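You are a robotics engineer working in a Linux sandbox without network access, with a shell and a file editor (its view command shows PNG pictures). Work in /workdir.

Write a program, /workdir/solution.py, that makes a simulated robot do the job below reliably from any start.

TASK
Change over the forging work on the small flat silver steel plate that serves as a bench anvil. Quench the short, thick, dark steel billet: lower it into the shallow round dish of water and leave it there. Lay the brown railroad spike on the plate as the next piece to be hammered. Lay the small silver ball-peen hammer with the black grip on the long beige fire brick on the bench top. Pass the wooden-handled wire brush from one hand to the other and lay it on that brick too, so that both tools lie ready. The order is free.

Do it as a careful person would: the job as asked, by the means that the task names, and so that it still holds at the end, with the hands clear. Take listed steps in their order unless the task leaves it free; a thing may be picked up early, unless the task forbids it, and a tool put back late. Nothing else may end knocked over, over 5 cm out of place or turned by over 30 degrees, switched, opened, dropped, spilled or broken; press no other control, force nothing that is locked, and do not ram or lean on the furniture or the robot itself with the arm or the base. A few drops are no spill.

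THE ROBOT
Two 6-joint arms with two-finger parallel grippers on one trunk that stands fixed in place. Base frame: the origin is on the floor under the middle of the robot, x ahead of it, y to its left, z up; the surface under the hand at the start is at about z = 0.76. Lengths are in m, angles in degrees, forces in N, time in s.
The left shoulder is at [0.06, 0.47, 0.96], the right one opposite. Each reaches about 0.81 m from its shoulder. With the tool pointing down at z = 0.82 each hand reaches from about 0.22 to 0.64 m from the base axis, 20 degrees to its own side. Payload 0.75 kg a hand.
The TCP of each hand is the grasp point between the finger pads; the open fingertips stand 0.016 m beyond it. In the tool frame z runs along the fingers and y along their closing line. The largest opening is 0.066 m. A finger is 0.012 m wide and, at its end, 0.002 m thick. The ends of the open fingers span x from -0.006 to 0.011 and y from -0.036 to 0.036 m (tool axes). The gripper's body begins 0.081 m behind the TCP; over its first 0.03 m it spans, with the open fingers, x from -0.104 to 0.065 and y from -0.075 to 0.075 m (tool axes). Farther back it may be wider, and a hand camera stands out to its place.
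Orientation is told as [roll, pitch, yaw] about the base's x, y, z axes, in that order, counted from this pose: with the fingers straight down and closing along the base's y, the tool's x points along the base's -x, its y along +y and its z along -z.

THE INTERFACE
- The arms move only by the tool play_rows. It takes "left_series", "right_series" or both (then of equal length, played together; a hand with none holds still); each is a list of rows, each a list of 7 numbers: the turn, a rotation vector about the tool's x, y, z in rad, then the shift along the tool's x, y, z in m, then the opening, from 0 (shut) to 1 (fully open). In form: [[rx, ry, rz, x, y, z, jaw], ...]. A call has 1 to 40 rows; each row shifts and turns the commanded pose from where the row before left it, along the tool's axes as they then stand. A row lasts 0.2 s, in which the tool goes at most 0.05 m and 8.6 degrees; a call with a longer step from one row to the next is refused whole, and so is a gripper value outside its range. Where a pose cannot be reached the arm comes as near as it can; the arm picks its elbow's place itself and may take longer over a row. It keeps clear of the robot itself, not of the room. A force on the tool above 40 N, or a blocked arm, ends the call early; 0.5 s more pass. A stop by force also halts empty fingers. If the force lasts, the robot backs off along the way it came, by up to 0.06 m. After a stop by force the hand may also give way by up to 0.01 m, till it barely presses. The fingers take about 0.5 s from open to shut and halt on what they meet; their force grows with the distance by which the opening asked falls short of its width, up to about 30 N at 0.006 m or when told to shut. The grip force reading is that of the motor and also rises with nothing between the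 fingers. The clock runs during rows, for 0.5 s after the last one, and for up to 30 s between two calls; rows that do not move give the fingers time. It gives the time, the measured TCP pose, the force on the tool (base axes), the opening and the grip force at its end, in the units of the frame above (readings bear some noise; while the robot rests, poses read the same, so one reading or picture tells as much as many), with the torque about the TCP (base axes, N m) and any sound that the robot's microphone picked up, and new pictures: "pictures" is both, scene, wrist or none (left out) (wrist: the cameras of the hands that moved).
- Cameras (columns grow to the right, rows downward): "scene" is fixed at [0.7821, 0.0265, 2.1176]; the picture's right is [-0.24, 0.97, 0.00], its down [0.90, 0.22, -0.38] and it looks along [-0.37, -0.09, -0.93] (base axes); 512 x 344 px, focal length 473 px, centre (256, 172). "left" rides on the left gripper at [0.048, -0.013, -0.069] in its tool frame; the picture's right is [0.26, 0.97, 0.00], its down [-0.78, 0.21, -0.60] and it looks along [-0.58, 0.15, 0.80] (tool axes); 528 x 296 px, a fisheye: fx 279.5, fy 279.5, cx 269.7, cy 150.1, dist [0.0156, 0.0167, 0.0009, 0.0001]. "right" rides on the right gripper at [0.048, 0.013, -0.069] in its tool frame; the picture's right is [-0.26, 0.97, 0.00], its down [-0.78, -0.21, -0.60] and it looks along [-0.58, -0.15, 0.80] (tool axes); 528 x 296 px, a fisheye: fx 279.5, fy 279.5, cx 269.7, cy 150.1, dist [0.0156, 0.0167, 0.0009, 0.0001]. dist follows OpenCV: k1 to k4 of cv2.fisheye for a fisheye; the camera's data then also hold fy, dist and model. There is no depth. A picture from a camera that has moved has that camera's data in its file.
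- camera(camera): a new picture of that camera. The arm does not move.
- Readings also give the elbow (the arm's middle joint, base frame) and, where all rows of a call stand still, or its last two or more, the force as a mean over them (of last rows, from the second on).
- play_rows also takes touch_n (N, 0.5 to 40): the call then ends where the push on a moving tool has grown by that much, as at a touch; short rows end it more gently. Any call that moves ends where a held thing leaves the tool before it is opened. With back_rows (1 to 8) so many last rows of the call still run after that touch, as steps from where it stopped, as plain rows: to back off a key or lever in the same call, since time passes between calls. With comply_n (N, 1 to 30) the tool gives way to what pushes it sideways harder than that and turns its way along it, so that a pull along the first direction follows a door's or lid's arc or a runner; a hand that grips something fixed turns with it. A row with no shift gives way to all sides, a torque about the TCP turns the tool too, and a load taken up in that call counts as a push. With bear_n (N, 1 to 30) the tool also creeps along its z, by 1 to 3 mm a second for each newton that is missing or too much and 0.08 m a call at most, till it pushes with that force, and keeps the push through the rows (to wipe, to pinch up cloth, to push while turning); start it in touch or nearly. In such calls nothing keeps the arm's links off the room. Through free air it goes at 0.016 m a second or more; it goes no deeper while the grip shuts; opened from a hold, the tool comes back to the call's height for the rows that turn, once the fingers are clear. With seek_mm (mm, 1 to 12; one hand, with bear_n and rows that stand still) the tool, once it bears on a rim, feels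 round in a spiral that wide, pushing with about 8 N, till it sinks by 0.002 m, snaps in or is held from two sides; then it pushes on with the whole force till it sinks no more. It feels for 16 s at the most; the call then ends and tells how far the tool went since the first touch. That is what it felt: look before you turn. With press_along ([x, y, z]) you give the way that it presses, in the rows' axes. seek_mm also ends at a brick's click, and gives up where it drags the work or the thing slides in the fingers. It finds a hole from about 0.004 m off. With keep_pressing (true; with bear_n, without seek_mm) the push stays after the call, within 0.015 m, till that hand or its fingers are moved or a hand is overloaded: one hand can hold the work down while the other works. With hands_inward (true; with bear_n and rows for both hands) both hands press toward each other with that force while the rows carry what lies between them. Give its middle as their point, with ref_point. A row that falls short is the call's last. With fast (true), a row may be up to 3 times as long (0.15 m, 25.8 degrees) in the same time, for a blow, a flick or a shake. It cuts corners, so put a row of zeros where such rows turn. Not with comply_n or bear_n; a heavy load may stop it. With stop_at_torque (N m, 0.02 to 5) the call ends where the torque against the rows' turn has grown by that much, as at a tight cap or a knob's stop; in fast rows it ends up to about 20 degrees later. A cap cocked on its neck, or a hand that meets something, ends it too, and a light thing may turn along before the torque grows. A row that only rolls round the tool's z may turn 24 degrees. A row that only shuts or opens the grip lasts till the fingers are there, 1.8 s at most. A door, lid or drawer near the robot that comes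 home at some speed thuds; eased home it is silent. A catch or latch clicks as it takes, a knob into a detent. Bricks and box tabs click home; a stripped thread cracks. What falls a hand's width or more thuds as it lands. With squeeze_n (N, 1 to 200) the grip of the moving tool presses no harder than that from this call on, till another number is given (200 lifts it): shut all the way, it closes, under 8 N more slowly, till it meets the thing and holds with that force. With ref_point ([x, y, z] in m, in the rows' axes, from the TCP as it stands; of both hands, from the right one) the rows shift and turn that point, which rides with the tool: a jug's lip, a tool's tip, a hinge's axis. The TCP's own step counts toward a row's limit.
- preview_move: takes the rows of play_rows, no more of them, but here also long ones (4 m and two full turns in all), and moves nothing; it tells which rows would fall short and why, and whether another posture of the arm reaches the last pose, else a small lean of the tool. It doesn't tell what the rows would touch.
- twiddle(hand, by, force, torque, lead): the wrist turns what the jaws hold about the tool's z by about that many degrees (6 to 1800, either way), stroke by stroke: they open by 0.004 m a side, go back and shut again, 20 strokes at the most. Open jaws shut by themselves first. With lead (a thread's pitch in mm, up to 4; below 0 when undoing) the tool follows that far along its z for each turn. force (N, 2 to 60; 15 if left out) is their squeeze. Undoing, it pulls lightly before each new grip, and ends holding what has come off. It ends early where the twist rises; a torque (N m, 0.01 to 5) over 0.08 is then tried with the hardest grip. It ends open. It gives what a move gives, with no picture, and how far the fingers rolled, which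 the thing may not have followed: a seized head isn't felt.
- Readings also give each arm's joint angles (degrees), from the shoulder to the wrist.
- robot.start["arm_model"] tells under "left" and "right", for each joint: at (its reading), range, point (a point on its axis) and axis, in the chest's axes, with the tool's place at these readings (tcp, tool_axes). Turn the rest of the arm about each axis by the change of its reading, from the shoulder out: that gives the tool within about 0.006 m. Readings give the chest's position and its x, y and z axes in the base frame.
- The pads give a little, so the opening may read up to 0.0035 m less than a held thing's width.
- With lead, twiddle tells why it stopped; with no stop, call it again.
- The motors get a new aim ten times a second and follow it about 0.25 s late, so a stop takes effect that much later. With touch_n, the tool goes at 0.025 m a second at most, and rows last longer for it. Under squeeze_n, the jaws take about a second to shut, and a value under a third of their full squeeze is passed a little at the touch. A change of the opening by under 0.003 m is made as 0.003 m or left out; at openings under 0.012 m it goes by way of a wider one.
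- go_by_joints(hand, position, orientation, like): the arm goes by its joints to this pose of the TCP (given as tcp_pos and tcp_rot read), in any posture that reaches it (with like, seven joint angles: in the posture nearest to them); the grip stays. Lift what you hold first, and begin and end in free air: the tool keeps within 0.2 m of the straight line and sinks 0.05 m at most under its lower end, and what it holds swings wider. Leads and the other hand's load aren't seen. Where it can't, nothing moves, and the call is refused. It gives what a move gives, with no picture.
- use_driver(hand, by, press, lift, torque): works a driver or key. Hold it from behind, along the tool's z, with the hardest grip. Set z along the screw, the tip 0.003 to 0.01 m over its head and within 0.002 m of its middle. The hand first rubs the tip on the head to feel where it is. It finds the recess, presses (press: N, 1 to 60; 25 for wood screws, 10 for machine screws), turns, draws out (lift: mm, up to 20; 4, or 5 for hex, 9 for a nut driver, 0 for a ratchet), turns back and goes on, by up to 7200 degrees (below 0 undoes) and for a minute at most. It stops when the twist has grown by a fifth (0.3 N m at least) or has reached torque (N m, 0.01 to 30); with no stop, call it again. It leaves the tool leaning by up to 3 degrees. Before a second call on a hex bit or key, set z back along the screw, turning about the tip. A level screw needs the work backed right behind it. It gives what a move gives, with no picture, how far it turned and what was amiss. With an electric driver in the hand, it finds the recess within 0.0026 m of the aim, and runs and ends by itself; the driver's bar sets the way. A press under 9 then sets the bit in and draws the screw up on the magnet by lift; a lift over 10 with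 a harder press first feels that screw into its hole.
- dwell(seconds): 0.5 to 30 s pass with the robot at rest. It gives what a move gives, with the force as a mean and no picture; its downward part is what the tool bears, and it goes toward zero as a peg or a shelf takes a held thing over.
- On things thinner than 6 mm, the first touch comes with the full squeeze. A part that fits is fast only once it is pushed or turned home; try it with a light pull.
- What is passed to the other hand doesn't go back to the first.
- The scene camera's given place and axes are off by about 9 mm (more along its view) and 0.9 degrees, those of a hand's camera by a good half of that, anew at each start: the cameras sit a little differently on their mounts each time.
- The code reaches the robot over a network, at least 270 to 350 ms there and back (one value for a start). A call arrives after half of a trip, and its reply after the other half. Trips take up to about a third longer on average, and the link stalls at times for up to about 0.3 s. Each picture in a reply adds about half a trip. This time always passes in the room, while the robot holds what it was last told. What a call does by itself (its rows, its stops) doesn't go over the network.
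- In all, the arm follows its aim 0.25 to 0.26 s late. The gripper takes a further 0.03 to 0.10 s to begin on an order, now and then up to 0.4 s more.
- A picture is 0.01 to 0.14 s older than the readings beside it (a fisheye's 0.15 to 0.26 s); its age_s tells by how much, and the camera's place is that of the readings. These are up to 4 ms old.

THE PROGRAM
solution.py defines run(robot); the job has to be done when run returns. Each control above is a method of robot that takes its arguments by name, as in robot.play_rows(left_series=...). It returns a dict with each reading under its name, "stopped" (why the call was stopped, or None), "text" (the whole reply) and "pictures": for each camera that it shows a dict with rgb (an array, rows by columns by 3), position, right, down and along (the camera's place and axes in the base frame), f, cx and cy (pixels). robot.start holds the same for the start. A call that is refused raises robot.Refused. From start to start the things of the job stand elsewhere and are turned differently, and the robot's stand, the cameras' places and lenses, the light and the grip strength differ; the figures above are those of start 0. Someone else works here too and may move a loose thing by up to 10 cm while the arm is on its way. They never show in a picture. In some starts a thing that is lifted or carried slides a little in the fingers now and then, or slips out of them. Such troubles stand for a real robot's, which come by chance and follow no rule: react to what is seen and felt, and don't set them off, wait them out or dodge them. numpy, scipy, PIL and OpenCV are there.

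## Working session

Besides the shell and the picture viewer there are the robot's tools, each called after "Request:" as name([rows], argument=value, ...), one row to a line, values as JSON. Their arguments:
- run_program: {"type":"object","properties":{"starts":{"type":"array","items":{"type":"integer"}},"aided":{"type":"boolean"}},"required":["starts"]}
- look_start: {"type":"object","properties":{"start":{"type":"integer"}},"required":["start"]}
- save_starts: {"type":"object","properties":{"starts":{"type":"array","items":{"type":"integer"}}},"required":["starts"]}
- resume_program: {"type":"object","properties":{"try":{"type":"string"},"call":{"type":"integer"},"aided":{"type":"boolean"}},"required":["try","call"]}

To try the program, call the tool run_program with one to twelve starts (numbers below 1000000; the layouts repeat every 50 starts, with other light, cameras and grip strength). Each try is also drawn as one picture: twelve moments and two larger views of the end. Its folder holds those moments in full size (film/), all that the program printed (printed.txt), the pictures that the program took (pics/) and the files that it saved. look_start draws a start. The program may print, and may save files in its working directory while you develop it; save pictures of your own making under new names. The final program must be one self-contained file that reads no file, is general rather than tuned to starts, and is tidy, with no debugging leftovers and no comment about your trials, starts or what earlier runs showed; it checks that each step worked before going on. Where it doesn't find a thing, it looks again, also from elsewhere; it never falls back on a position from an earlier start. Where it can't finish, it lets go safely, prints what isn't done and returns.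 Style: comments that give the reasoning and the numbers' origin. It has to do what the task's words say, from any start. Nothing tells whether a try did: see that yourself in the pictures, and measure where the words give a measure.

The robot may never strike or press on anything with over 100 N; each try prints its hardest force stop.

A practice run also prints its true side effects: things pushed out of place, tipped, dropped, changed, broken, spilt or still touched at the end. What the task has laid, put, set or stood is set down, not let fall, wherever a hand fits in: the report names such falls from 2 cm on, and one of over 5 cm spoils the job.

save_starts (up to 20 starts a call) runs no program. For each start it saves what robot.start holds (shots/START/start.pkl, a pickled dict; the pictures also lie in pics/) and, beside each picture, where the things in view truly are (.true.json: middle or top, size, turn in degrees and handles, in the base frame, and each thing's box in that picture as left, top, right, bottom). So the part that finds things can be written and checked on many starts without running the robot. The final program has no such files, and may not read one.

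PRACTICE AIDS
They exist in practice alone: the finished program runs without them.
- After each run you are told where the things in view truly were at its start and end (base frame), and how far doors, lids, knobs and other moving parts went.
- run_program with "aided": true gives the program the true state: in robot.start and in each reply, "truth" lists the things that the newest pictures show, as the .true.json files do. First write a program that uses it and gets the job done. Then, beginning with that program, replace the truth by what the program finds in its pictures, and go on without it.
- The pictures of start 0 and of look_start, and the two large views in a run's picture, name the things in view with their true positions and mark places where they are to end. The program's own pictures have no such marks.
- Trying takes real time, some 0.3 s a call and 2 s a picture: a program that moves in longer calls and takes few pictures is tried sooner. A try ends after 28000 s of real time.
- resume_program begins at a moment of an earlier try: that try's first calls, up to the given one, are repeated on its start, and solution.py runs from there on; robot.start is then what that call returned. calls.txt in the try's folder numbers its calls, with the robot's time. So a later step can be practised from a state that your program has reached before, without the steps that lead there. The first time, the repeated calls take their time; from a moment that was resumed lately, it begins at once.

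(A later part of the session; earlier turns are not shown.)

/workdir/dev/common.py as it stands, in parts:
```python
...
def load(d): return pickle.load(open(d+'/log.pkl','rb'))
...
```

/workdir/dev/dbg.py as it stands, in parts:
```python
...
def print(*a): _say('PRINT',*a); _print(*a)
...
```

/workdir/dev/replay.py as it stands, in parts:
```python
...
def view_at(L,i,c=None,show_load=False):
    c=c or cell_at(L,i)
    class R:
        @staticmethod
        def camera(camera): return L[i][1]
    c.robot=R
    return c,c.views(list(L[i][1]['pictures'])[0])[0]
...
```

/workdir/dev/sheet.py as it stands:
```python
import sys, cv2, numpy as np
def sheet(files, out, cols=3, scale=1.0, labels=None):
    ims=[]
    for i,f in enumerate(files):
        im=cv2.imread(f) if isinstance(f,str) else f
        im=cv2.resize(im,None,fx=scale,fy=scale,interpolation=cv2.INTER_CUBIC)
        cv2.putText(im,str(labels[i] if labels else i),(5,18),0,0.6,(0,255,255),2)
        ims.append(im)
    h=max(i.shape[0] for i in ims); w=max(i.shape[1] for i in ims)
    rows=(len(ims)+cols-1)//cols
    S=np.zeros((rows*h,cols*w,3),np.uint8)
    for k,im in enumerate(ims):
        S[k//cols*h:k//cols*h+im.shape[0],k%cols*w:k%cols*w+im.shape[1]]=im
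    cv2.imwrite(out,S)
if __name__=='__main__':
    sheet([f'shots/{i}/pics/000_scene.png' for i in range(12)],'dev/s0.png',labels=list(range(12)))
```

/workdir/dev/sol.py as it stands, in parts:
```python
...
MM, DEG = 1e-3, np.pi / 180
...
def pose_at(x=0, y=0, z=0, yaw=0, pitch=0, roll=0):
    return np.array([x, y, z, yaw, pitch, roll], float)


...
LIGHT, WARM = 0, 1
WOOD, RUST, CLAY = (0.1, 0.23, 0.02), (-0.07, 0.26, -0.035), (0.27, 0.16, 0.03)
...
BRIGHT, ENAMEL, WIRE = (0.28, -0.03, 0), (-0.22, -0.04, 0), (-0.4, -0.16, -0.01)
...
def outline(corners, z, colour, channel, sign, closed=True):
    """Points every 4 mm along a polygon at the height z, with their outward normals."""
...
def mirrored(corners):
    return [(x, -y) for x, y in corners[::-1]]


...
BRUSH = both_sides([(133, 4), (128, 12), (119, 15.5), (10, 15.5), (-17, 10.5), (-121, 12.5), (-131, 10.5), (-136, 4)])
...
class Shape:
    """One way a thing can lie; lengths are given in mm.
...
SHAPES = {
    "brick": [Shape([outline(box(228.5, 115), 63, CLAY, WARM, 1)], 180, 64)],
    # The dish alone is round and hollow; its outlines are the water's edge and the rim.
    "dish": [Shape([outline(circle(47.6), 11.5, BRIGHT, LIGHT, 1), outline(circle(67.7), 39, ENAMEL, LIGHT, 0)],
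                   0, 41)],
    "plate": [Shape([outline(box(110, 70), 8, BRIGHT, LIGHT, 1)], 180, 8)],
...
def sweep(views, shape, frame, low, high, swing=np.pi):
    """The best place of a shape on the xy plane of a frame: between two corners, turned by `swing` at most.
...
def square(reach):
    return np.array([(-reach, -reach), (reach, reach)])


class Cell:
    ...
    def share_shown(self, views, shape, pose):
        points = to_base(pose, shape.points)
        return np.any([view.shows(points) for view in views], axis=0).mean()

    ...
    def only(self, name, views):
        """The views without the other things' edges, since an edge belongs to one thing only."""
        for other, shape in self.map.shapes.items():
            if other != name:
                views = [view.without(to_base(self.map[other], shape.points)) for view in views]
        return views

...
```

```bash
cd /workdir/dev && cat parts/p7_plan.py
```

```text
# ------------------------------------------------------------------ planning
#
# Each choice (grip, place, viewpoint) is the cheapest of a list. A cost of 1 is about one mild drawback.

STAND_X, STAND_Z = 0.175, 0.84  # front top edge of the slab that the arms stand on, measured in pictures
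CARRY_ROOM = 22 * MM  # under whatever moves over the bench; a moving arm strays by 10 mm
# The grips (x in mm, facing and lean in degrees) for passing the brush. Leaning apart, two hands fit
# within 50 mm of its centre of mass. From 60 mm on it pivots in a weak grip, and so it does on its taper.
PASS_GRIPS = ((15, 0, 35), (15, 180, -26), (15, 180, -12), (85, 180, 46), (85, 180, 30), (85, 0, -26), (85, 0, -14))

# How an arm takes a thing, with `room` beside each open pad, and where the thing is to go.
Way = namedtuple("Way", "cost arm grip room place")
NO_WAY = Way(60, None, None, None, None)


def cost_of(option):
    return option[0]


def over(value, limit, unit):
    return (max(value - limit, 0) / unit) ** 2


def apart(balls, others):
    return (np.linalg.norm(balls[:, None, :3] - others[:, :3], axis=-1) - balls[:, 3:] - others[:, 3]).min()


def grip_pose(shape, x, facing, lean):
    """The hand's pose as seen from a thing. The fingertips' corners are 16 mm past the TCP, 11 mm beside it."""
    height = shape.tips + 16 * MM * np.cos(lean * DEG) + 11 * MM * abs(np.sin(lean * DEG))
    return pose_at(x * MM, 0, height, facing * DEG, lean * DEG)


class Planner:
    def __init__(self, cell):
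        self.cell, self.map = cell, cell.map

    def obstacles(self, balls, skip=()):
        """For the robot's stand and each known thing: how far the balls' centres are beside it and above it."""
        yield "stand", balls[:, 0] - STAND_X, balls[:, 2] - STAND_Z
        for name, (shape, pose) in self.cell.things().items():
            if name not in skip and np.linalg.norm(balls[:, :2] - pose[:2], axis=1).min() < shape.radius + 0.07:
                yield name, shape.outside(pose, balls[:, :3]), to_local(pose, balls[:, :3])[:, 2] - shape.top

    def gap(self, balls, skip):
        """Least distance from the balls to the obstacles."""
        gaps = [np.where(balls[:, 3] > 12 * MM, balls[:, 2] - BENCH_Z, np.inf)]  # only fingers belong near the bench
        for name, beside, above in self.obstacles(balls, skip):
            if name == "dish":  # hollow: its wall slopes in by 15 mm on the way down
                beside = np.maximum(beside, -beside - 5 * MM + 0.4 * np.minimum(above, 0))
            within = np.minimum(np.maximum(beside, above), 0)
            gaps.append(np.hypot(np.maximum(beside, 0), np.maximum(above, 0)) + within)
        return (np.array(gaps) - balls[:, 3]).min()

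    def crowding(self, balls, skip):
        gap = self.gap(balls, skip)
        return np.inf if gap < -2 * MM else over(-gap, -10 * MM, 5 * MM)

    def strain(self, arm, pose, load=0):
        """Cost of the arm's posture with a load in kg.

        With the elbow bent under 55 degrees, friction can read as 40 N; a straight wrist can't turn every
        way; and from a moment of 12 N m on, the shoulder's motor no longer lifts the arm.
        """
        q = arm.solve(pose)
        if q is None or min(*(q - arm.chain.low), *(arm.chain.high - q)) < 10 * DEG or q[2] < 33 * DEG:
            return np.inf
        elbow, _, wrist, roll = np.abs(q[2:]) / DEG
        return (over(-elbow, -64, 11) + over(elbow, 145, 12) + over(-wrist, -20, 5) + over(roll, 110, 35)
                + over(arm.chain.moment(q, load), 10.9, 0.2))

    def hand_cost(self, arm, pose, opening, skip=()):
        cost = self.strain(arm, pose)
        if cost < np.inf:
            balls = hand_balls(pose, opening)
            between = apart(balls, self.map.arm_balls(self.cell.reply, self.cell.other(arm).hand))
            # Tall cans stand on the bench beyond the left shoulder.
            sideways = np.where(balls[:, 0] > 0.2, balls[:, 1] + balls[:, 3], 0).max()
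            cost += self.crowding(balls, skip) + over(-between, -15 * MM, 8 * MM) + over(sideways, 0.49, 0.04)
        return cost

    def work_cost(self, arm, load, pose, effort, room=JAW_ROOM):
        """Cost of holding a load at a pose and just above it; `effort` is the share of its weight that counts."""
        hand, holder = compose(pose, load.grip), self.cell.beneath(load.shape, pose)
        cost = self.strain(arm, hand + pose_at(z=0.06), effort * load.shape.mass)
        skip = [load.name] if holder == "dish" else [load.name, holder]
        return cost if cost == np.inf else cost + self.hand_cost(arm, hand, load.shape.width + 2 * room, skip)

    def safe_height(self, arm, target):
        """TCP height at which the hand and its load clear everything on their way to a pose."""
        height, skip, room = 0, [], CARRY_ROOM
        if arm.load:  # held off its centre of mass, it may droop
            skip, room = [arm.load.name], room + abs(arm.load.grip[0] - arm.load.shape.balance) / 2
        for pose in [arm.goal, *arm.chain.path(arm.goal, target, 0.02)]:
            balls = hand_balls(pose, arm.width())
            if arm.load:
                balls = np.vstack([balls, arm.load.shape.footprint(arm.load_pose(pose))])
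            lowest = (balls[:, 2] - balls[:, 3]).min() - BENCH_Z
            for _, beside, above in self.obstacles(balls, skip):
                lowest = np.min(above - balls[:, 3], where=beside - balls[:, 3] < 20 * MM, initial=lowest)
            height = max(height, pose[2] - lowest + room)
        return height

    def viewpoint(self, arm, point, yaw, distance):
        """A hand pose, facing about `yaw`, whose camera sees a point through the gap between the fingers."""
        sight = self.map.mounts[arm.hand][0] * TOOL + distance * np.array([np.sin(28 * DEG), 0, -np.cos(28 * DEG)])
        options = []
        for swing, lean in product((0, 20, -20, 45, -45, 80, -80), (0, -12, 12, 24, 36)):
            pose = pose_at(yaw=yaw + swing * DEG, pitch=lean * DEG)
            pose[:3] = point - to_base(pose, sight)
            options.append((self.hand_cost(arm, pose, FULL_OPEN) + (swing / 25) ** 2 + (lean / 25) ** 2, pose))
        cost, pose = min(options, key=cost_of)
        return pose if cost < 15 else None

    def stand_off(self, arm, point):
        """A pose over the bench at which the arm leaves the scene camera a view round a point."""
        camera, options = np.array(self.cell.robot.start["pictures"]["scene"]["position"]), []
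        for x, y in product(np.arange(0.32, 0.55, 0.055), np.arange(-0.4, 0.41, 0.08)):
            pose = np.r_[x, y, arm.goal[2:]]
            pose[3] += arm.chain.bearing(pose) - arm.chain.bearing(arm.goal)
            cost = self.strain(arm, pose, arm.load.shape.mass) + np.linalg.norm((pose - arm.goal)[:2]) / 0.1
            if cost < np.inf:
                balls = np.vstack([hand_balls(pose, arm.width()), arm.chain.link_balls(arm.solve(pose))])
                rays = balls[:, :3] - camera
                hidden = camera + rays * (point[2] - camera[2]) / rays[:, 2:]
                clear = (np.linalg.norm(hidden - point, axis=1) - balls[:, 3]).min()
                options.append((cost + over(-clear, -0.18, 0.03), pose))
        return min(options, key=cost_of, default=(0, arm.goal))[1]

    @staticmethod
    def grips(shape):
        """(cost, grip) across a thing at its centre of mass, since the pads hold only about 0.13 N m of twist."""
        return [((shift / 6) ** 2 + ((lean - 8) / 30) ** 2, grip_pose(shape, shape.balance / MM + shift, facing, lean))
                for shift, facing, lean in product((0, -7, 7), (0, 180), (-10, 0, 10, 20, 28, 35))]

    def goal_places(self, name, shape):
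        """(cost, pose) for a thing on its goal. A slight tilt brings a far place within reach."""
        holder = GOALS[name]
        if holder == "dish":
            local = [((pitch / 8) ** 2, pose_at(yaw=yaw * DEG, pitch=pitch * DEG))
                     for yaw, pitch in product(range(0, 360, 15), (0, -10, 10))]
        else:
            # Lengthwise, with the middle between the thing's centre and its centre of mass over the
            # holder's. The hammer keeps to one side with its face outward, which leaves the brush a lane.
            lanes = {"spike": [(0, 0), (3, 10), (3, -10)],
                     "hammer": [(0, 23 * np.sign(shape.points[:, 1].mean())), (9, 0)],
                     "brush": [(0.5, 31), (0.5, -31), (0, 22), (0, -22), (0, 0), (3, 37), (3, -37)]}[name]
            local = []
            for (cost, lane), ends, skew, roll in product(lanes, (0, 180), (0, -7, 7, -14, 14), (0, -6, 6, -12, 12)):
                pose = pose_at(y=lane * MM * np.cos(ends * DEG), yaw=(ends + skew) * DEG, roll=roll * DEG)
                pose = compose(pose, pose_at(x=-0.55 * shape.balance))
                local.append((cost + (skew / 7) ** 2 + (roll / 6) ** 2, pose))
        places = []
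        for cost, pose in local:
            pose = compose(self.map[holder] * [1, 1, 0, 1, 0, 0], pose)
            pose[2] += BENCH_Z + FLOORS[holder] - shape.footprint(pose)[:, 2].min()
            places.append((cost + self.crowding(shape.footprint(pose), (name, holder)), pose))
        return places

    def free_places(self, name, shape, near, arm):
        """(cost, pose) on the bare bench in front of the tools at its back: near a point, in an arm's easy reach."""
        places = []
        for x, y, yaw in product(np.arange(0.28, 0.58, 0.04), np.arange(-0.4, 0.41, 0.04), range(0, 360, 30)):
            pose = pose_at(x, y, BENCH_Z, yaw * DEG)
            feet = shape.footprint(pose)
            inside = (np.abs(feet[:, :2] - (0.44, 0)) < (0.2, 0.44)).all()
            if inside and self.cell.beneath(shape, pose) == "bench" and self.gap(feet, [name]) > 25 * MM:
                distance, reach = np.linalg.norm(pose[:2] - [near[:2], arm.chain.shoulder[:2]], axis=1)
                places.append((distance / 0.1 + over(reach, 0.5, 0.04), pose))
        return places

    def best_place(self, arm, load, start, places, bound=np.inf):
        """(cost, pose) of the best of the places for a load that is now at `start`; long turns cost."""
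        best = (bound, None)
        first = compose(start, load.grip)
        for cost, pose in sorted(places, key=cost_of):
            if cost >= best[0]:
                break
            hand = compose(pose, load.grip)
            swing = wrap(hand[3] - arm.chain.bearing(hand)) - wrap(first[3] - arm.chain.bearing(first))
            cost += (swing / (130 * DEG)) ** 2
            if cost < best[0]:
                cost += self.work_cost(arm, load, pose, 0.7)  # on the way down, friction helps to bear it
            if cost < best[0]:
                best = (cost, pose)
        return best

    def picks(self, name, start, arms, grips):
        """Ways to take a thing that lies at `start`, cheapest first."""
        picks = []
        for arm, (cost, grip) in product(arms, grips):
            load = Load(name, self.map.shapes[name], grip)
            picks.append(min((Way(cost + extra + self.work_cost(arm, load, start, 1, room), arm, grip, room, None)
                              for room, extra in ((JAW_ROOM, 0), (5 * MM, 1.5))), key=cost_of))
        return sorted(picks, key=cost_of)

    def best_pick(self, name, start, arms, places):
        """The best way to take a thing to one of the places with one hand."""
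        shape, best = self.map.shapes[name], NO_WAY
        for pick in self.picks(name, start, arms, self.grips(shape)):
            cost, place = self.best_place(pick.arm, Load(name, shape, pick.grip), start, places, best.cost - pick.cost)
            if place is not None:
                best = pick._replace(cost=pick.cost + cost, place=place)
        return best

    def passing_places(self, load):
        """(cost, pose) of the brush between the arms, the held end to the left, low over the bench."""
        places, yaw = [], 90 * np.sign(load.grip[0] - load.shape.balance)
        for x, y, skew in product((0.3, 0.33, 0.36, 0.39), (-0.09, -0.03, 0.03), (0, -15, 15)):
            pose = compose(pose_at(x, y, BENCH_Z, (yaw + skew) * DEG), pose_at(x=-load.shape.balance))
            lift = max([0] + [-np.min(above, where=beside < 20 * MM, initial=0)
                              for _, beside, above in self.obstacles(load.shape.footprint(pose), [load.name])])
            pose[2] += lift + 30 * MM
            places.append((lift / 0.02 + (skew / 15) ** 2 + over(-x, -0.36, 0.04) + ((y + 0.03) / 0.08) ** 2, pose))
        return places

    def best_handover(self, giver, load, start, bound=NO_WAY.cost):
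        """Where and how the other hand best takes over a load, so that it can go on to the goal with it."""
        taker, best, opening = self.cell.other(giver), NO_WAY._replace(cost=bound), load.shape.width + 3 * JAW_ROOM
        spots, goals = self.passing_places(load), self.goal_places(load.name, load.shape)
        for grip in (grip_pose(load.shape, *grip) for grip in PASS_GRIPS):
            if apart(hand_balls(load.grip, opening), hand_balls(grip, opening)) > 7 * MM:
                places = [(cost + self.strain(taker, compose(pose, grip)), pose) for cost, pose in spots]
                there, place = self.best_place(giver, load, start, places, best.cost)
                if place is not None:
                    onward, goal = self.best_place(taker, load._replace(grip=grip), place, goals, best.cost - there)
                    if goal is not None:
                        best = Way(there + onward, taker, grip, 1.5 * JAW_ROOM, place)
        return best

    def best_pass(self, name, start, giver):
        """The best way to take a thing so that it can be passed on."""
        shape, best = self.map.shapes[name], NO_WAY
        for pick in self.picks(name, start, [giver], [(0, grip_pose(shape, *grip)) for grip in PASS_GRIPS]):
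            if pick.cost < best.cost:
                onward = self.best_handover(giver, Load(name, shape, pick.grip), start, best.cost - pick.cost)
                if onward.arm:
                    best = pick._replace(cost=pick.cost + onward.cost, place=onward.place)
        return best
```

```bash
cd /workdir/dev && cat parts/p8_job.py; cat dbg.py drop.py build.py ed.py tr.sh
```

```text
# ----------------------------------------------------------------------- job

DETOUR = 6  # cost of first moving a thing to where it is easier to take
TRIES = 7   # for each thing


class Job:
    def __init__(self, robot):
        self.cell = Cell(robot)
        self.map, self.plan = self.cell.map, Planner(self.cell)
        self.left, self.right = self.cell.arms
        self.calibrated = set()
        self.laid = set()     # things that were set down on their goals and not touched since
        self.relayed = set()  # things that were set down within easier reach and not lost since
        self.passed = False   # whether the brush has gone from the left hand to the right

    # ---- moving

    def travel(self, arm, target, opening=None, descend=True):
        """Up if need be, across clear of everything while the jaws get ready, and down to a pose."""
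        height = self.plan.safe_height(arm, target)
        if height > arm.pose()[2] + 3 * MM:
            arm.move(arm.goal + pose_at(z=max(height - arm.goal[2], 0)), GENTLE if arm.load else STEADY)
            arm.settle(8 * MM)
        arm.opening = opening or arm.opening
        arm.move(target + pose_at(z=max(height - target[2], 0)), STEADY if arm.load else BRISK)
        if descend and height > target[2]:
            arm.move(target, GENTLE)

    def park(self, arm):
        if np.linalg.norm((arm.goal - arm.rest_pose)[:3]) > 0.02:
            self.travel(arm, arm.rest_pose, FULL_OPEN)

    # ---- looking

    def look_from(self, arm, point, yaw, distance):
        """The hand camera's picture of a point, as a list; empty if the arm can't get a view of it."""
        self.park(self.cell.other(arm))
        pose = self.plan.viewpoint(arm, point, yaw, distance)
        if pose is None:
            return []
        self.travel(arm, pose, FULL_OPEN)
        return self.cell.views(arm.hand)

    def calibrate(self, arm):
        """Three views of the things from different sides give the arm's joint offsets."""
        if arm not in self.calibrated and self.map.shapes:
            spots = np.array([self.map[name][:3] for name in self.map.shapes])
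            own = spots[np.argsort(np.linalg.norm(spots - arm.chain.shoulder, axis=1))[:4]]
            point = (own.mean(0) + spots.mean(0)) / 2
            for swing in (-45, 0, 45):
                self.cell.refine(self.look_from(arm, point, arm.chain.bearing(point) + swing * DEG, 0.34))
            self.calibrated.add(arm)

    def look_for(self, name, spot):
        """Look for a thing round a spot with the nearer hand's camera; tells whether it was found."""
        arm, point = self.left if spot[1] > 0 else self.right, np.r_[spot[:2], BENCH_Z]
        self.calibrate(arm)
        views = self.look_from(arm, point, arm.chain.bearing(point), 0.3)
        found = bool(views) and self.cell.search(name, views, point[:2] + square(SHIFT))
        self.cell.refine(views)
        return found

    def survey(self):
        """With the hands out of the way, find everything; what is missing is looked for from close by."""
        self.cell.take_stock(self.cell.views("scene"))
        for name in sorted(self.cell.expected - set(self.map.shapes)):
            if not self.look_for(name, self.map[name]):
                self.cell.expected.remove(name)

    def find(self, name):
        """Comb the bench for a thing that the survey hasn't shown."""
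        spots = [(x, y) for y in (0.36, 0.12, -0.12, -0.36) for x in (0.33, 0.56)]
        if name not in self.map.shapes and not any(self.look_for(name, spot) for spot in spots):
            raise Trouble(f"the {name} isn't to be seen")

    # ---- taking

    def direct_way(self, name, pose):
        """The best way to take a thing that lies at a pose on to its goal."""
        if name == "brush" and not self.passed:
            return self.plan.best_pass(name, pose, self.left)
        arms = [self.right] if name == "brush" else self.cell.arms
        return self.plan.best_pick(name, pose, arms, self.plan.goal_places(name, self.map.shapes[name]))

    def choose(self, name):
        """How to take a thing, and to which places on the bench if it isn't to go straight to its goal."""
        shape, pose, holder = self.map.shapes[name], self.map[name], GOALS[name]
        way = self.direct_way(name, pose)
        if way is NO_WAY or (way.cost > DETOUR and name not in self.relayed):
            arms = [self.right] if name == "brush" and self.passed else self.cell.arms
            worker = min(arms, key=lambda arm: np.linalg.norm(self.map[holder][:3] - arm.chain.shoulder))
            worker = self.left if name == "brush" and not self.passed else worker
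            places = self.plan.free_places(name, shape, worker.chain.shoulder * [1, 0.6, 1] + [0.3, 0, 0], worker)
            relay = self.plan.best_pick(name, pose, arms, places)
            if relay is not NO_WAY:
                after = self.direct_way(name, relay.place)
                if after is NO_WAY:  # the goal itself is the trouble: what lies on it has to be laid anew
                    self.laid -= {other for other in GOALS if GOALS[other] == holder}
                in_the_way = way is NO_WAY and self.cell.beneath(shape, pose) != "bench"
                if in_the_way or DETOUR + relay.cost + after.cost < way.cost:
                    return relay, places
        if way is NO_WAY:
            raise Trouble(f"no way was found to take the {name} to the {holder}")
        return way, None

    def approach(self, name, way, excused):
        """Bring the open fingers to just above a thing; gives the look that didn't show it in place, if any."""
        shape, pose, (_, arm, grip, room, _) = self.map.shapes[name], self.map[name], way
        middle = to_base(pose, np.array([grip[0] / 2, 0, shape.top]))
        views = self.look_from(arm, middle, pose[3] + grip[3], 0.14 + 0.85 * shape.radius)
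        if views and not self.cell.still_there(name, views) and "whole" not in excused:
            return "whole"
        self.cell.refine(views)
        # Line up with the fingertips 5 mm over the thing; going on down, the arm's lag stays the same.
        above = compose(self.map[name], grip) + pose_at(z=shape.top - shape.tips + 5 * MM)
        self.travel(arm, above, shape.width + 2 * room)
        arm.settle(2 * MM)
        if "last" not in excused and not self.cell.still_there(name, self.cell.views(arm.hand)):
            return "last"
        return None

    def pick(self, name):
        """Take a thing; gives the arm that holds it and the places that it was taken for.

        If it doesn't show where it is expected, it is sought anew. If it hasn't moved after all, that
        look was spoilt by the hand's shadow or by glare, and doesn't count the next time.
        """
        excused = set()
        for _ in range(5):
            way, places = self.choose(name)
            self.calibrate(way.arm)
            planned = self.map[name]
            amiss = self.approach(name, way, excused)
            if not amiss:
                self.grasp(way.arm, name, way.grip)
                return way.arm, places
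            self.park(way.arm)
            self.survey()
            self.find(name)
            excused = excused | {amiss} if self.cell.has_stayed(name, planned) else set()
        raise Trouble(f"the {name} doesn't lie still")

    def grasp(self, arm, name, grip):
        shape, pose = self.map.shapes[name], self.map[name]
        self.laid.discard(name)
        arm.engaged = True
        arm.move(compose(pose, grip), GENTLE / 2)
        if arm.settle(2 * MM) > 6 * MM:
            raise Trouble(f"the fingers don't get round the {name}")
        arm.set_jaws(0)
        if not shape.fits(arm.width()):
            raise Trouble(f"the fingers haven't closed on the {name}")
        # The pads have centred and squared the thing; the rest of the grip is as the hand got to it.
        reached = relative(pose, arm.pose())
        arm.load = Load(name, shape, pose_at(reached[0], 0, reached[2], grip[3], *reached[4:]))
        self.cell.forget(name)
        self.cell.expected.discard(name)
        self.relayed.discard(name)

    # ---- passing on and setting down

    def bring(self, arm, places):
        """Carry the load to above the best of the places; gives that place."""
        place = self.plan.best_place(arm, arm.load, arm.load_pose(), places)[1]
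        if place is None:
            raise Trouble(f"there is no place for the {arm.load.name} within reach")
        self.travel(arm, compose(place, arm.load.grip) + pose_at(z=0.02), descend=False)
        return place

    def set_down(self, arm, place, floor, highest=0.018):
        """Let go only once the load is felt to rest, and at about the height of that floor."""
        load, hand = arm.load, compose(place, arm.load.grip)
        arm.move(hand + pose_at(z=0.02), GENTLE)
        arm.settle(2.5 * MM)
        if not -0.012 < arm.land(hand[2]) < highest:
            raise Trouble(f"the {load.name} doesn't come to rest on the {floor}")
        pose = arm.load_pose()
        self.cell.note(load.name, load.shape, pose_at(*pose[:2], BENCH_Z + FLOORS[floor], pose[3]))
        arm.withdraw()

    def deliver(self, arm):
        """Lay the load on its goal, which may be moved while the hand is on its way."""
        name, shape, _ = arm.load
        holder, second_look = GOALS[name], False
        for _ in range(4):
            planned = self.map[holder]
            place = self.bring(arm, self.plan.goal_places(name, shape))
            views = self.cell.views(arm.hand, "scene")
            if self.cell.still_there(holder, views) or second_look:
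                self.cell.refine(views)
                self.set_down(arm, compose(self.map[holder], relative(planned, place)), holder)
                self.laid.add(name)
                return
            self.travel(arm, self.plan.stand_off(arm, planned[:3]), descend=False)
            self.cell.take_stock(self.cell.views("scene"))
            if holder not in self.map.shapes:
                break
            second_look = self.cell.has_stayed(holder, planned)
        raise Trouble(f"the {holder} isn't where it was")

    def hand_over(self, giver):
        """Pass the brush in the air: the giver lets go only once the taker's fingers are felt to hold it."""
        name, shape, held = giver.load
        _, taker, grip, room, place = self.plan.best_handover(giver, giver.load, giver.load_pose())
        if taker is None:
            raise Trouble(f"there is no place to pass the {name} at")
        self.travel(giver, compose(place, held))
        giver.settle(3 * MM)
        self.travel(taker, compose(compose(giver.load_pose(), grip), pose_at(z=0.11)))
        taker.opening, taker.engaged = min(shape.width + 2 * room, FULL_OPEN), True
        for height, step in ((0.03, GENTLE), (0, GENTLE / 2)):
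            taker.move(compose(giver.load_pose(), grip) + pose_at(z=height), step)
            taker.settle(2 * MM)
        taker.set_jaws(0)
        if not shape.fits(taker.width()):
            raise Trouble("the second hand hasn't closed on the brush")
        reached = relative(giver.load_pose(), taker.pose())
        taker.load, giver.load = Load(name, shape, pose_at(reached[0], 0, reached[2], grip[3], *reached[4:])), None
        giver.set_jaws(shape.width + 2 * room)
        self.passed = True
        giver.move(compose(giver.goal, pose_at(z=0.09)), GENTLE)
        giver.engaged = False
        self.park(giver)

    def transfer(self, name):
        if name == "brush":
            self.calibrate(self.right)
        arm, places = self.pick(name)
        if places:
            self.set_down(arm, self.bring(arm, places), "bench")
            self.relayed.add(name)
        elif name == "brush" and not self.passed:
            self.hand_over(arm)
            self.deliver(self.right)
        else:
            self.deliver(arm)

    def clear_hands(self):
        """Empty hands rise, a load left over from trouble is set down on the bare bench, and both arms park."""
        for arm in sorted(self.cell.arms, key=lambda arm: bool(arm.load)):
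            if arm.load:
                places = self.plan.free_places(arm.load.name, arm.load.shape, arm.pose(), arm)
                self.set_down(arm, self.bring(arm, places), "bench", highest=np.inf)
            elif arm.engaged:
                arm.withdraw()
            self.park(arm)

    # ---- the whole

    def in_place(self, name):
        """Whether a thing was set down on its goal and is seen to lie well within it."""
        if name not in self.laid or name not in self.map.shapes:
            return False
        shape, pose = self.map.shapes[name], self.map[name]
        points = shape.footprint(pose)[:, :3] if name == "billet" else [pose[:3], shape.centre(pose)]
        return self.cell.depth_in(GOALS[name], points) > 6 * MM

    def next_step(self, tries):
        things = self.cell.things()
        plate_taken = "billet" in things and self.cell.beneath(*things["billet"]) == "plate"
        steps = [name for name in GOALS if not self.in_place(name) and tries[name] < TRIES
                 and not (name == "spike" and plate_taken)]
        # After two tries the others have their turn, in case one of them is in the way.
        return min(steps, key=lambda name: tries[name] // 2, default=None)

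    def let_go(self):
        """At the very end: a load that has found no place is lowered where it is, and the hands go clear."""
        for arm in self.cell.arms:
            with suppress(Trouble, self.cell.robot.Refused):
                if arm.load:
                    arm.land(arm.pose()[2] + BENCH_Z - arm.load_pose()[2])
            with suppress(Trouble, self.cell.robot.Refused):
                if arm.load or arm.engaged:
                    arm.withdraw()
                self.park(arm)

    def run(self):
        """Look, do the next open step, and look again, till all is seen in place or the tries are spent."""
        tries = dict.fromkeys(GOALS, 0)
        for _ in range(TRIES * len(GOALS) + 5):
            try:
                self.clear_hands()
                self.survey()
                name = self.next_step(tries)
                if name is None:
                    break
                tries[name] += 1
                self.find(GOALS[name])
                self.find(name)
                if name in self.laid:  # it seems amiss from afar: look closely before taking it up again
                    self.look_for(name, self.map[name])
                if not self.in_place(name):
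                    self.transfer(name)
            except (Trouble, self.cell.robot.Refused) as trouble:
                print(f"Trouble: {trouble}.")
        self.let_go()
        for name in GOALS:
            if not self.in_place(name):
                print(f"Not done: the {name} isn't seen to lie on the {GOALS[name]}.")


def run(robot):
    Job(robot).run()


import pickle as _pk, time as _time, traceback as _tb
np.set_printoptions(suppress=True, linewidth=220, precision=1)
_N={'brick':'large fire brick','dish':'flux dish','plate':'steel plate','billet':'steel billet','brush':'wire brush','spike':'railroad spike','hammer':'ball-peen hammer'}
_S={}
def _p(P): return None if P is None else '['+' '.join(f'{v:.0f}' for v in np.r_[P[:3]*1000,np.degrees(P[3:])])+']'
def _f(a):
    if isinstance(a,Arm): return a.hand
    if isinstance(a,np.ndarray) and a.shape==(6,): return _p(a)
    if isinstance(a,(float,np.floating)): return f'{a:.3g}'
    if isinstance(a,Load): return f'Load({a.name},{_p(a.grip)})'
    if isinstance(a,Way): return f'Way({a.cost:.1f},{_f(a.arm)},{_p(a.grip)},{_p(a.place)})'
    if isinstance(a,View): return a.name
    if isinstance(a,Shape): return 'shape%d'%[k for v in SHAPES.values() for k,s in enumerate(v) if s is a][0]
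    if isinstance(a,(list,tuple)): return '('+','.join(map(_f,a))+')' if len(a)<8 else f'<{len(a)}>'
    return str(a)[:40].replace('\n','')
def _say(*a): _S['trace'].append(f"{len(_S['log'])-1:3d} t{_S['log'][-1][1].get('t',0):.0f} "+' '.join(map(str,a)))
def _trace(cls,name,before=False):
    fn=getattr(cls,name)
    def w(self,*a,**k):
        if before: _say('>',name,*map(_f,a))
        r=fn(self,*a,**k)
        if not before: _say(' ',name,*map(_f,a),'->',_f(r))
        return r
    setattr(cls,name,w)
for _n in ('survey','transfer','grasp','deliver','hand_over','look_for','set_down'): _trace(Job,_n,True)
for _c,_n in ((Planner,'best_pick'),(Planner,'best_pass'),(Job,'choose'),(Arm,'land'),(Planner,'stand_off')): _trace(_c,_n)
_st=Cell.still_there; _sw=sweep
def sweep(*a): r=_sw(*a); _S['sw0']=_S.get('sw'); _S['sw']=r; return r
def _still(self,name,views):
    k=self.map[name]; r=_st(self,name,views); f,p=_S['sw0']; g,q=_S['sw']; sh=self.share_shown(views,self.map.shapes[name],p)
    _S['still'].append((name,[v.name for v in views],f,g,sh,r))
    if not r or f/max(sh,.01)<CONVINCING[name]*.7: _say('  still',name,_f(views),r,f'found {f:.2f} rival {g:.2f} share {sh:.2f}',_p(k),_p(q))
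    return r
Cell.still_there=_still
_se=Cell.search
def _search(self,name,views,area):
    r=_se(self,name,views,area); _say('  search',name,_f(views),r,*((_f(self.map.shapes[name]),_p(self.map[name])) if r else ()),'last %.2f'%_S['sw'][0]); return r
Cell.search=_search
class _Proxy:
    def __init__(s,robot): s.r=robot; s.start=robot.start; s.Refused=robot.Refused
    def __getattr__(s,n):
        fn=getattr(s.r,n)
        def w(**k):
            r=fn(**k); j=_S.get('job'); q={**r,'args':k}
            if j and r.get('pictures'): q['state']=(j.map.x.copy(),{n:_f(v) for n,v in j.map.shapes.items()},{a.hand:a.load and (a.load.name,a.load.grip) for a in j.cell.arms})
            if j: q['goal']={a.hand:a.goal.copy() for a in j.cell.arms}
            _S['log'].append((n,q))
            if r.get('stopped') and 'as was asked' not in r['stopped']: _say('STOP',r['stopped'])
            for key in r:
                if 'reach' in key: _say('SHORT',key[:6],r[key])
                if 'sound' in key or 'heard' in key: _say('SOUND',r[key])
            if j and r.get('truth'):
                for a in j.cell.arms:
                    for t in r['truth']:
                        if a.load and t['name']==_N[a.load.name]:
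                            P=a.load_pose(); _say('    held',a.hand,a.load.name,_p(P),'true',t['centre'],t['yaw'],t['tilt'],t['foot_top_z'],'w',a.width())
            return r
        return w
_print=print
def print(*a): _say('PRINT',*a); _print(*a)
def run(robot):
    _S.update(log=[('start',robot.start)],trace=[],still=[]); t0=_time.time()
    try:
        _S['job']=j=Job(_Proxy(robot)); j.run()
    except Exception: _say(_tb.format_exc()); raise
    finally:
        import resource; _say('cpu',round(_time.process_time()),'wall',round(_time.time()-t0),'MB',resource.getrusage(resource.RUSAGE_SELF).ru_maxrss//1024)
        _pk.dump(_S['log'],open('log.pkl','wb')); _pk.dump(_S['still'],open('still.pkl','wb')); open('trace.txt','w').write('\n'.join(_S['trace'])+'\n')

_mv=Arm.move
def _move(self,target,step=BRISK):
    if 'drops' not in _S:
        g=_S['rng']=np.random.default_rng(int(abs(_S['log'][0][1]['left_tcp_pos'][0])*1e6+abs(_S['log'][0][1]['right_tcp_pos'][1])*1e4))
        _S['drops']={n:(g.choice(['lift','carry','carry']),g.uniform(.15,1)) for n in g.choice(list(GOALS),2,replace=False)}
        _say('DROPS',_S['drops'])
    d=self.load and _S['drops'].get(self.load.name)
    if d and (self.load.name!='brush' or self.hand=='right'):
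        lateral=np.linalg.norm((target-self.goal)[:2])>.04
        if lateral or d[0]=='lift':
            del _S['drops'][self.load.name]
            path=self.chain.path(self.goal,target,.005)
            _mv(self,path[int((d[1] if lateral else 1)*(len(path)-1))],step)
            _say('FORCED DROP',self.load.name,_p(self.load_pose()))
            self.set_jaws(self.width()+.008); self.set_jaws(0)
            _say('DROP DID NOT EMPTY THE HAND')
    return _mv(self,target,step)
Arm.move=_move
import glob,sys
def text(): return ''.join(open(f).read() for f in sorted(glob.glob('/workdir/dev/parts/p*.py')))
if __name__=='__main__':
    open('/workdir/dev/sol.py','w').write(text())
    open('/workdir/solution.py','w').write(text()+''.join(open(f).read() for f in sys.argv[1:]))
def sub(p,a,b,n=1):
    p='/workdir/dev/'+p; s=open(p).read(); assert s.count(a)>=1,(p,a); assert n!=1 or s.count(a)==1,(p,a,s.count(a)); open(p,'w').write(s.replace(a,b))
def cut(p,a,b,new):
    p='/workdir/dev/'+p; s=open(p).read(); i=s.index(a); j=s.index(b,i) if b else len(s); open(p,'w').write(s[:i]+new+s[j:])
P1,P2,P3,P4,P5,P6,P7,P8=['parts/'+n+'.py' for n in 'p1_geometry p2_shapes p3_view p4_align p5_arm p6_cell p7_plan p8_job'.split()]
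#!/bin/bash
# tr.sh RUN from-pattern n : compact trace
awk -v p="$2" '$0~p{f=1} f' ../runs/$1/trace.txt | grep -v "best_pick\|best_pass\|    held\|> survey" | sed 's/(the readings are from.*//; s/; the commanded.*//' | cut -c1-170 | head -${3:-20}
```

```bash
cd /workdir/dev && grep -n "DROP\|PRINT\|search brush\|look_for" ../runs/021_start18/trace.txt | cut -c1-150 | head -50; cat show.py; cat replay.py | head -40
```

```text
1:  0 t0 DROPS {np.str_('brush'): (np.str_('lift'), 0.6226292819634343), np.str_('billet'): (np.str_('carry'), 0.44553170760901517)}
7:  3 t0   search brush (scene) True shape0 [266 296 760 62 0 0] last 0.21
55: 75 t187 FORCED DROP brush [352 -14 850 90 -3 2]
58: 77 t191 PRINT Trouble: the brush has slipped out of the right hand.
60: 81 t0   search brush (scene) True shape0 [360 -6 760 87 0 0] last 0.21
85:116 t0   search brush (scene) False last 0.22
86:116 t0 > look_for brush [510 -251 824 103 0 0]
87:118 t0   search brush (right) False last 0.12
93:131 t0   search brush (scene) False last 0.22
101:145 t351 FORCED DROP billet [447 86 836 -83 -4 -0]
104:147 t354 PRINT Trouble: the billet has slipped out of the left hand.
106:151 t0   search brush (scene) False last 0.22
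111:151 t0 PRINT Trouble: no way was found to take the billet to the dish.
114:152 t0   search brush (scene) False last 0.22
135:177 t0   search brush (scene) False last 0.22
136:177 t0 > look_for brush (0.33,0.36)
137:179 t0   search brush (left) False last 0.02
138:179 t0 > look_for brush (0.56,0.36)
139:181 t0   search brush (left) False last 0.02
140:181 t0 > look_for brush (0.33,0.12)
141:183 t0   search brush (left) False last 0.06
142:183 t0 > look_for brush (0.56,0.12)
143:185 t0   search brush (left) False last 0.03
144:185 t0 > look_for brush (0.33,-0.12)
145:188 t0   search brush (right) True shape0 [479 -242 824 104 0 0] last 0.12
146:188 t0 > look_for brush [480 -240 824 102 0 0]
147:190 t0   search brush (right) True shape0 [425 -205 848 105 0 0] last 0.14
150:192 t0   search brush (scene) False last 0.22
152:192 t0 > look_for brush [425 -204 852 104 -1 -2]
153:194 t0   search brush (right) False last 0.15
154:194 t0 > look_for brush (0.33,0.36)
155:197 t0   search brush (left) False last 0.02
156:197 t0 > look_for brush (0.56,0.36)
157:199 t0   search brush (left) False last 0.02
158:199 t0 > look_for brush (0.33,0.12)
159:201 t0   search brush (left) False last 0.05
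160:201 t0 > look_for brush (0.56,0.12)
161:203 t0   search brush (left) False last 0.02
162:203 t0 > look_for brush (0.33,-0.12)
163:206 t0   search brush (right) False last 0.12
164:206 t0 > look_for brush (0.56,-0.12)
165:208 t0   search brush (right) True shape0 [453 -260 848 -78 0 0] last 0.17
166:208 t0 > look_for brush [450 -255 849 -76 -3 -2]
167:210 t0   search brush (right) False last 0.19
171:212 t0   search brush (scene) False last 0.22
172:212 t0 > look_for brush [450 -255 849 -76 -3 -2]
173:214 t0   search brush (right) False last 0.18
177:214 t0 PRINT Trouble: no way was found to take the billet to the dish.
180:216 t0   search brush (scene) False last 0.22
184:216 t0 PRINT Trouble: no way was found to take the billet to the dish.
import sys,pickle,cv2; sys.path.insert(0,'/workdir/dev')
from sheet import sheet
L=pickle.load(open(sys.argv[1]+'/log.pkl','rb'))
ims=[];lab=[]
for a in sys.argv[4:]:
    i=int(a.rstrip('lrs')); P=L[i][1]['pictures']
    for c,p in P.items():
        if a[-1].isdigit() or c[0]==a[-1]: ims.append(p['rgb'][...,::-1].copy()); lab.append(f'{i}{c[0]}')
sheet(ims,'/workdir/dev/a.png',cols=int(sys.argv[2]),scale=float(sys.argv[3]),labels=lab)
from common import *
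def cell_at(L,i):
    """A Cell whose map state is that logged at picture call i."""
    class R: start=L[0][1]
    c=Cell(R); c.unused_cameras=set(); c.expected=set(SHAPES)
    r={}
    for m,q in L[:i+1]: r={**r,**q}
    x,shapes,loads=L[i][1]['state']
    c.map.x=x.copy(); c.map.shapes={n:SHAPES[n][int(v[5:])] for n,v in shapes.items()}
    c.reply=r
    for a in c.arms:
        l=loads[a.hand]
        if l: a.load=Load(l[0],SHAPES[l[0]][0],l[1])
    return c
def view_at(L,i,c=None,show_load=False):
    c=c or cell_at(L,i)
    class R:
        @staticmethod
        def camera(camera): return L[i][1]
    c.robot=R
    return c,c.views(list(L[i][1]['pictures'])[0])[0]
def overlay(c,v,scale=2,names=None,poses=None):
    im=v.picture['rgb'][...,::-1].copy(); im=cv2.resize(im,None,fx=scale,fy=scale,interpolation=cv2.INTER_CUBIC)
    m=cv2.resize(v.clear,None,fx=scale,fy=scale)<.5; im[m]=im[m]//4*3+[60,0,0]
    items=[(s,c.map[n],(0,255,0)) for n,s in c.map.shapes.items() if not names or n in names]+(poses or [])
    for s,p,col in items:
        for q in v.project(to_base(p,s.points[::2]),v.position,v.axes):
            if np.isfinite(q).all() and abs(q).max()<3000: cv2.circle(im,(int((q[0]+.5)*scale),int((q[1]+.5)*scale)),1,col,-1)
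    return im
```

```bash
cd /workdir/dev && python3 - <<'E'
import pickle
L=pickle.load(open('../runs/021_start18/log.pkl','rb'))
print([ (i,list(q['pictures'])) for i,(m,q) in enumerate(L) if q.get('pictures') and 78<i<120])
E
python3 show.py ../runs/021_start18 2 1.3 81 84 88 116 118 188
```

```text
[(81, ['scene']), (83, ['right']), (87, ['right']), (91, ['scene']), (93, ['right']), (105, ['right']), (106, ['scene']), (116, ['scene']), (118, ['right'])]
```

```bash
cd /workdir/dev && python3 show.py ../runs/021_start18 2 1.3 83 87 93 116 118 188
```

```text
(no output)
```

View /workdir/dev/a.png

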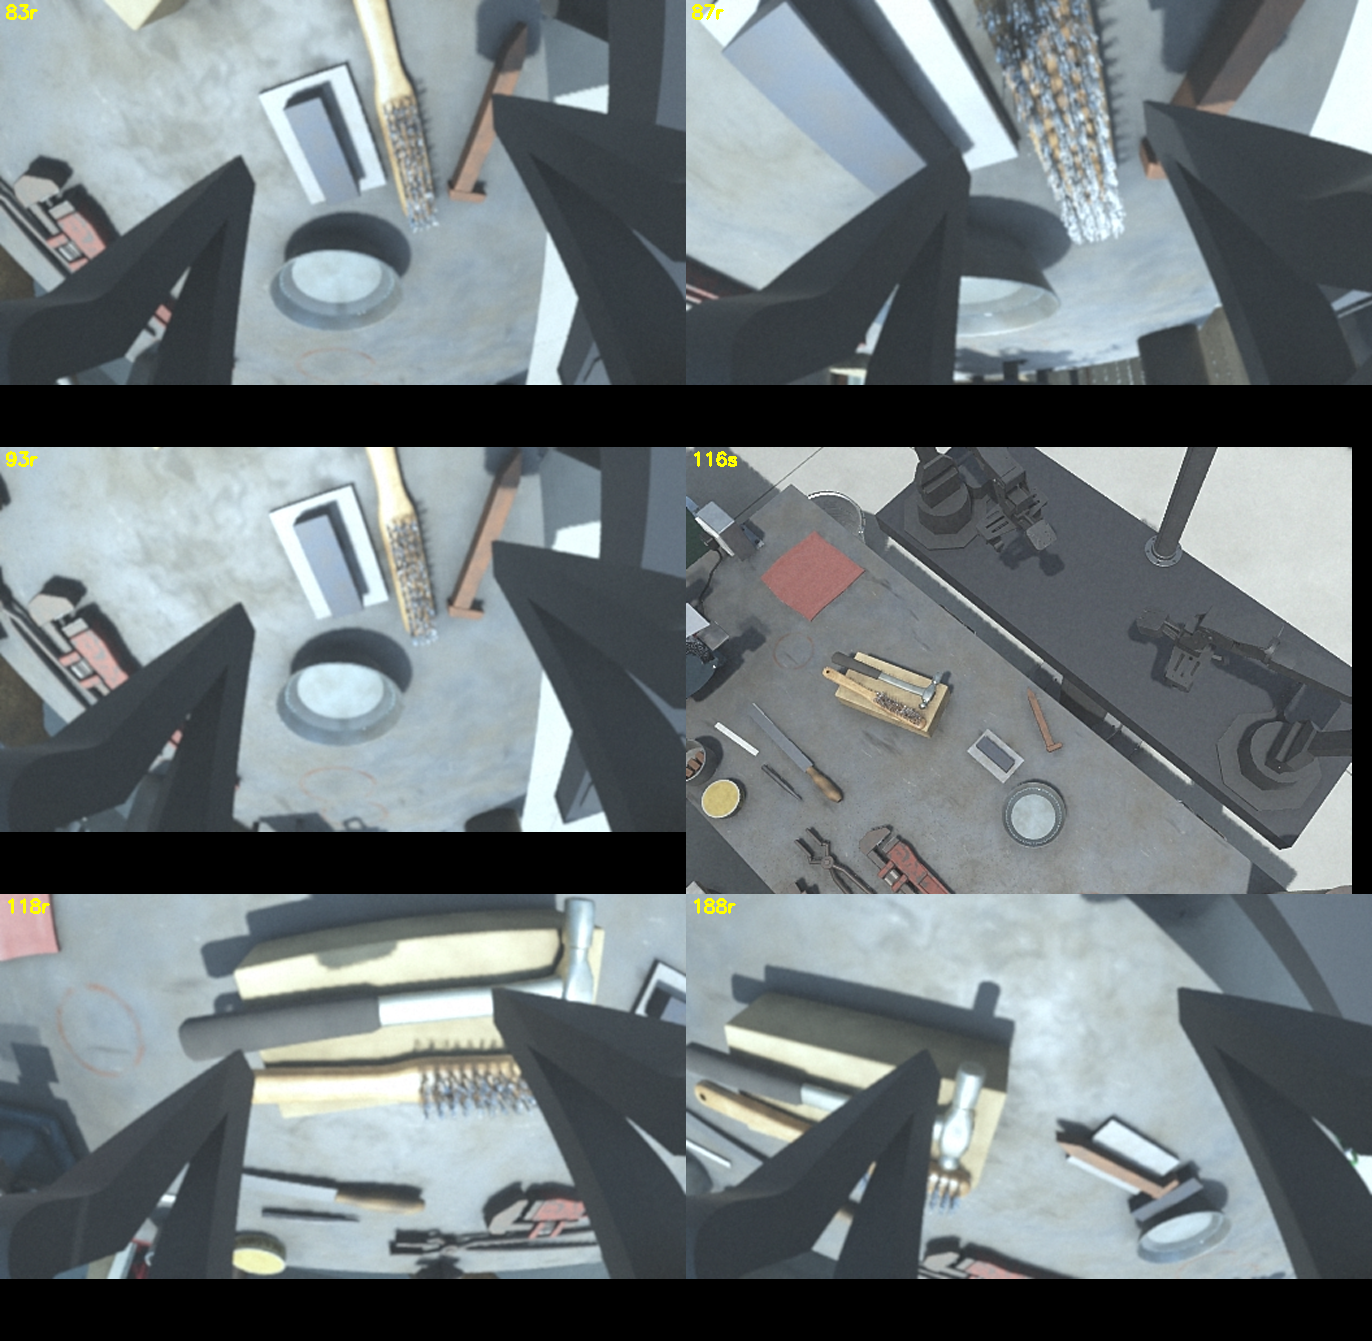

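```bash
cd /workdir/dev && python3 build.py && cat > t_up.py <<'E'
from replay import *
import sol
L=pickle.load(open('../runs/021_start18/log.pkl','rb'))
HANDLE=[(4,14.4),(-17,10.5),(-121,12.5),(-131,10.5),(-136,4)]
H2=HANDLE+mirrored(HANDLE)
PATCH=[(4,-11),(125,-11),(125,11),(4,11)]
C={'s0':SHAPES['brush'][0],
 'low':Shape([outline(BRUSH,8,WOOD,WARM,1)],360,40),
 'handle+patch':Shape([outline(H2,8,WOOD,WARM,1,closed=False),outline(PATCH,24,WIRE,WARM,0)],360,40),
 'wood+patch':Shape([outline(BRUSH,8,WOOD,WARM,1),outline(PATCH,24,WIRE,WARM,0)],360,40),
 'handle+patch2':Shape([outline(H2,8,WOOD,WARM,1,closed=False),outline(PATCH,24,(-.1,.05,0),WARM,0)],360,40),
 'side1':SHAPES['brush'][1],'side2':SHAPES['brush'][2]}
for i,z,c0 in ((81,.76,(.36,0)),(83,.76,(.36,0)),(93,.76,(.36,0)),(116,.824,(.5,-.25)),(118,.824,(.5,-.25)),(131,.824,(.5,-.25)),(3,.76,(.266,.296))):
    c,v=view_at(L,i) if i>3 else view_at(L,i)
    vs=c.only('brush',[v])
    print(i,v.name,[t for t in L[i][1].get('truth',[]) if t['name']=='wire brush'][:1] and [(t['centre'],t['yaw'],t['tilt']) for t in L[i][1]['truth'] if t['name']=='wire brush'])
    for k,s in C.items():
        f,p=sweep(vs,s,pose_at(z=z),*(np.array(c0)+square(.12)))
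        print('   ',k,'%.2f'%f,'share %.2f'%c.share_shown(vs,s,p),np.round(p[:3]*1000),round(p[3]/DEG))
E
python3 t_up.py
```

```text
81 scene [([0.358, -0.01, 0.778], 87.0, 178)]
    s0 0.63 share 1.00 [362.  -6. 760.] 87
    low 0.63 share 1.00 [356. -14. 760.] 87
    handle+patch 0.32 share 1.00 [356. -14. 760.] 87
    wood+patch 0.41 share 1.00 [356. -14. 760.] 87
    handle+patch2 0.37 share 1.00 [356. -14. 760.] 87
    side1 0.25 share 0.88 [378.  -8. 760.] 87
    side2 0.26 share 0.94 [378. -12. 760.] -93
83 right [([0.358, -0.01, 0.778], 87.0, 178)]
    s0 0.28 share 0.71 [358. -16. 760.] 87
    low 0.34 share 0.72 [358. -10. 760.] 87
    handle+patch 0.22 share 0.47 [354. -80. 760.] -95
    wood+patch 0.21 share 0.82 [358.  -6. 760.] 87
    handle+patch2 0.32 share 0.75 [356.  -2. 760.] 90
    side1 0.16 share 0.88 [380.  58. 760.] 85
    side2 0.12 share 0.54 [372. -34. 760.] -95
93 right [([0.358, -0.01, 0.778], 87.0, 178)]
    s0 0.27 share 0.66 [358. -16. 760.] 87
    low 0.34 share 0.67 [358. -10. 760.] 87
    handle+patch 0.23 share 1.00 [364. 106. 760.] 87
    wood+patch 0.22 share 0.78 [358. -10. 760.] 87
    handle+patch2 0.31 share 0.69 [356.  -4. 760.] 90
    side1 0.15 share 0.86 [380.  64. 760.] 85
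    side2 0.12 share 0.98 [382.  90. 760.] -93
116 scene [([0.509, -0.256, 0.842], 102.0, 177)]
    s0 0.34 share 0.92 [ 520. -190.  824.] -73
    low 0.34 share 0.95 [ 518. -198.  824.] -73
    handle+patch 0.23 share 0.85 [ 532. -232.  824.] -70
    wood+patch 0.23 share 0.80 [ 518. -198.  824.] -73
    handle+patch2 0.26 share 0.96 [ 510. -262.  824.] 105
    side1 0.21 share 0.73 [ 548. -218.  824.] 110
    side2 0.20 share 0.73 [ 550. -224.  824.] -70
118 right [([0.509, -0.256, 0.842], 102.0, 177)]
    s0 0.20 share 0.45 [ 466. -274.  824.] -78
    low 0.24 share 0.94 [ 444. -318.  824.] 107
    handle+patch 0.21 share 0.39 [ 462. -212.  824.] 107
    wood+patch 0.15 share 0.28 [ 466. -214.  824.] 105
    handle+patch2 0.21 share 0.39 [ 462. -212.  824.] 107
    side1 0.15 share 0.81 [ 414. -260.  824.] -70
    side2 0.14 share 0.64 [ 506. -338.  824.] -75
131 scene [([0.509, -0.256, 0.842], 102.0, 177)]
    s0 0.34 share 0.95 [ 518. -182.  824.] -73
    low 0.35 share 0.91 [ 520. -204.  824.] -73
    handle+patch 0.23 share 0.85 [ 532. -232.  824.] -70
    wood+patch 0.23 share 0.80 [ 518. -198.  824.] -73
    handle+patch2 0.26 share 0.96 [ 510. -262.  824.] 105
    side1 0.21 share 0.74 [ 548. -218.  824.] 110
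    side2 0.20 share 0.74 [ 550. -222.  824.] -70
3 scene [([0.283, 0.282, 0.78], 63.0, 0)]
    s0 0.66 share 1.00 [266. 296. 760.] 62
    low 0.65 share 1.00 [258. 294. 760.] 62
    handle+patch 0.31 share 1.00 [260. 290. 760.] 60
    wood+patch 0.41 share 1.00 [262. 302. 760.] 62
    handle+patch2 0.31 share 1.00 [260. 290. 760.] 60
    side1 0.25 share 1.00 [280. 282. 760.] 60
    side2 0.23 share 1.00 [280. 278. 760.] -120
```

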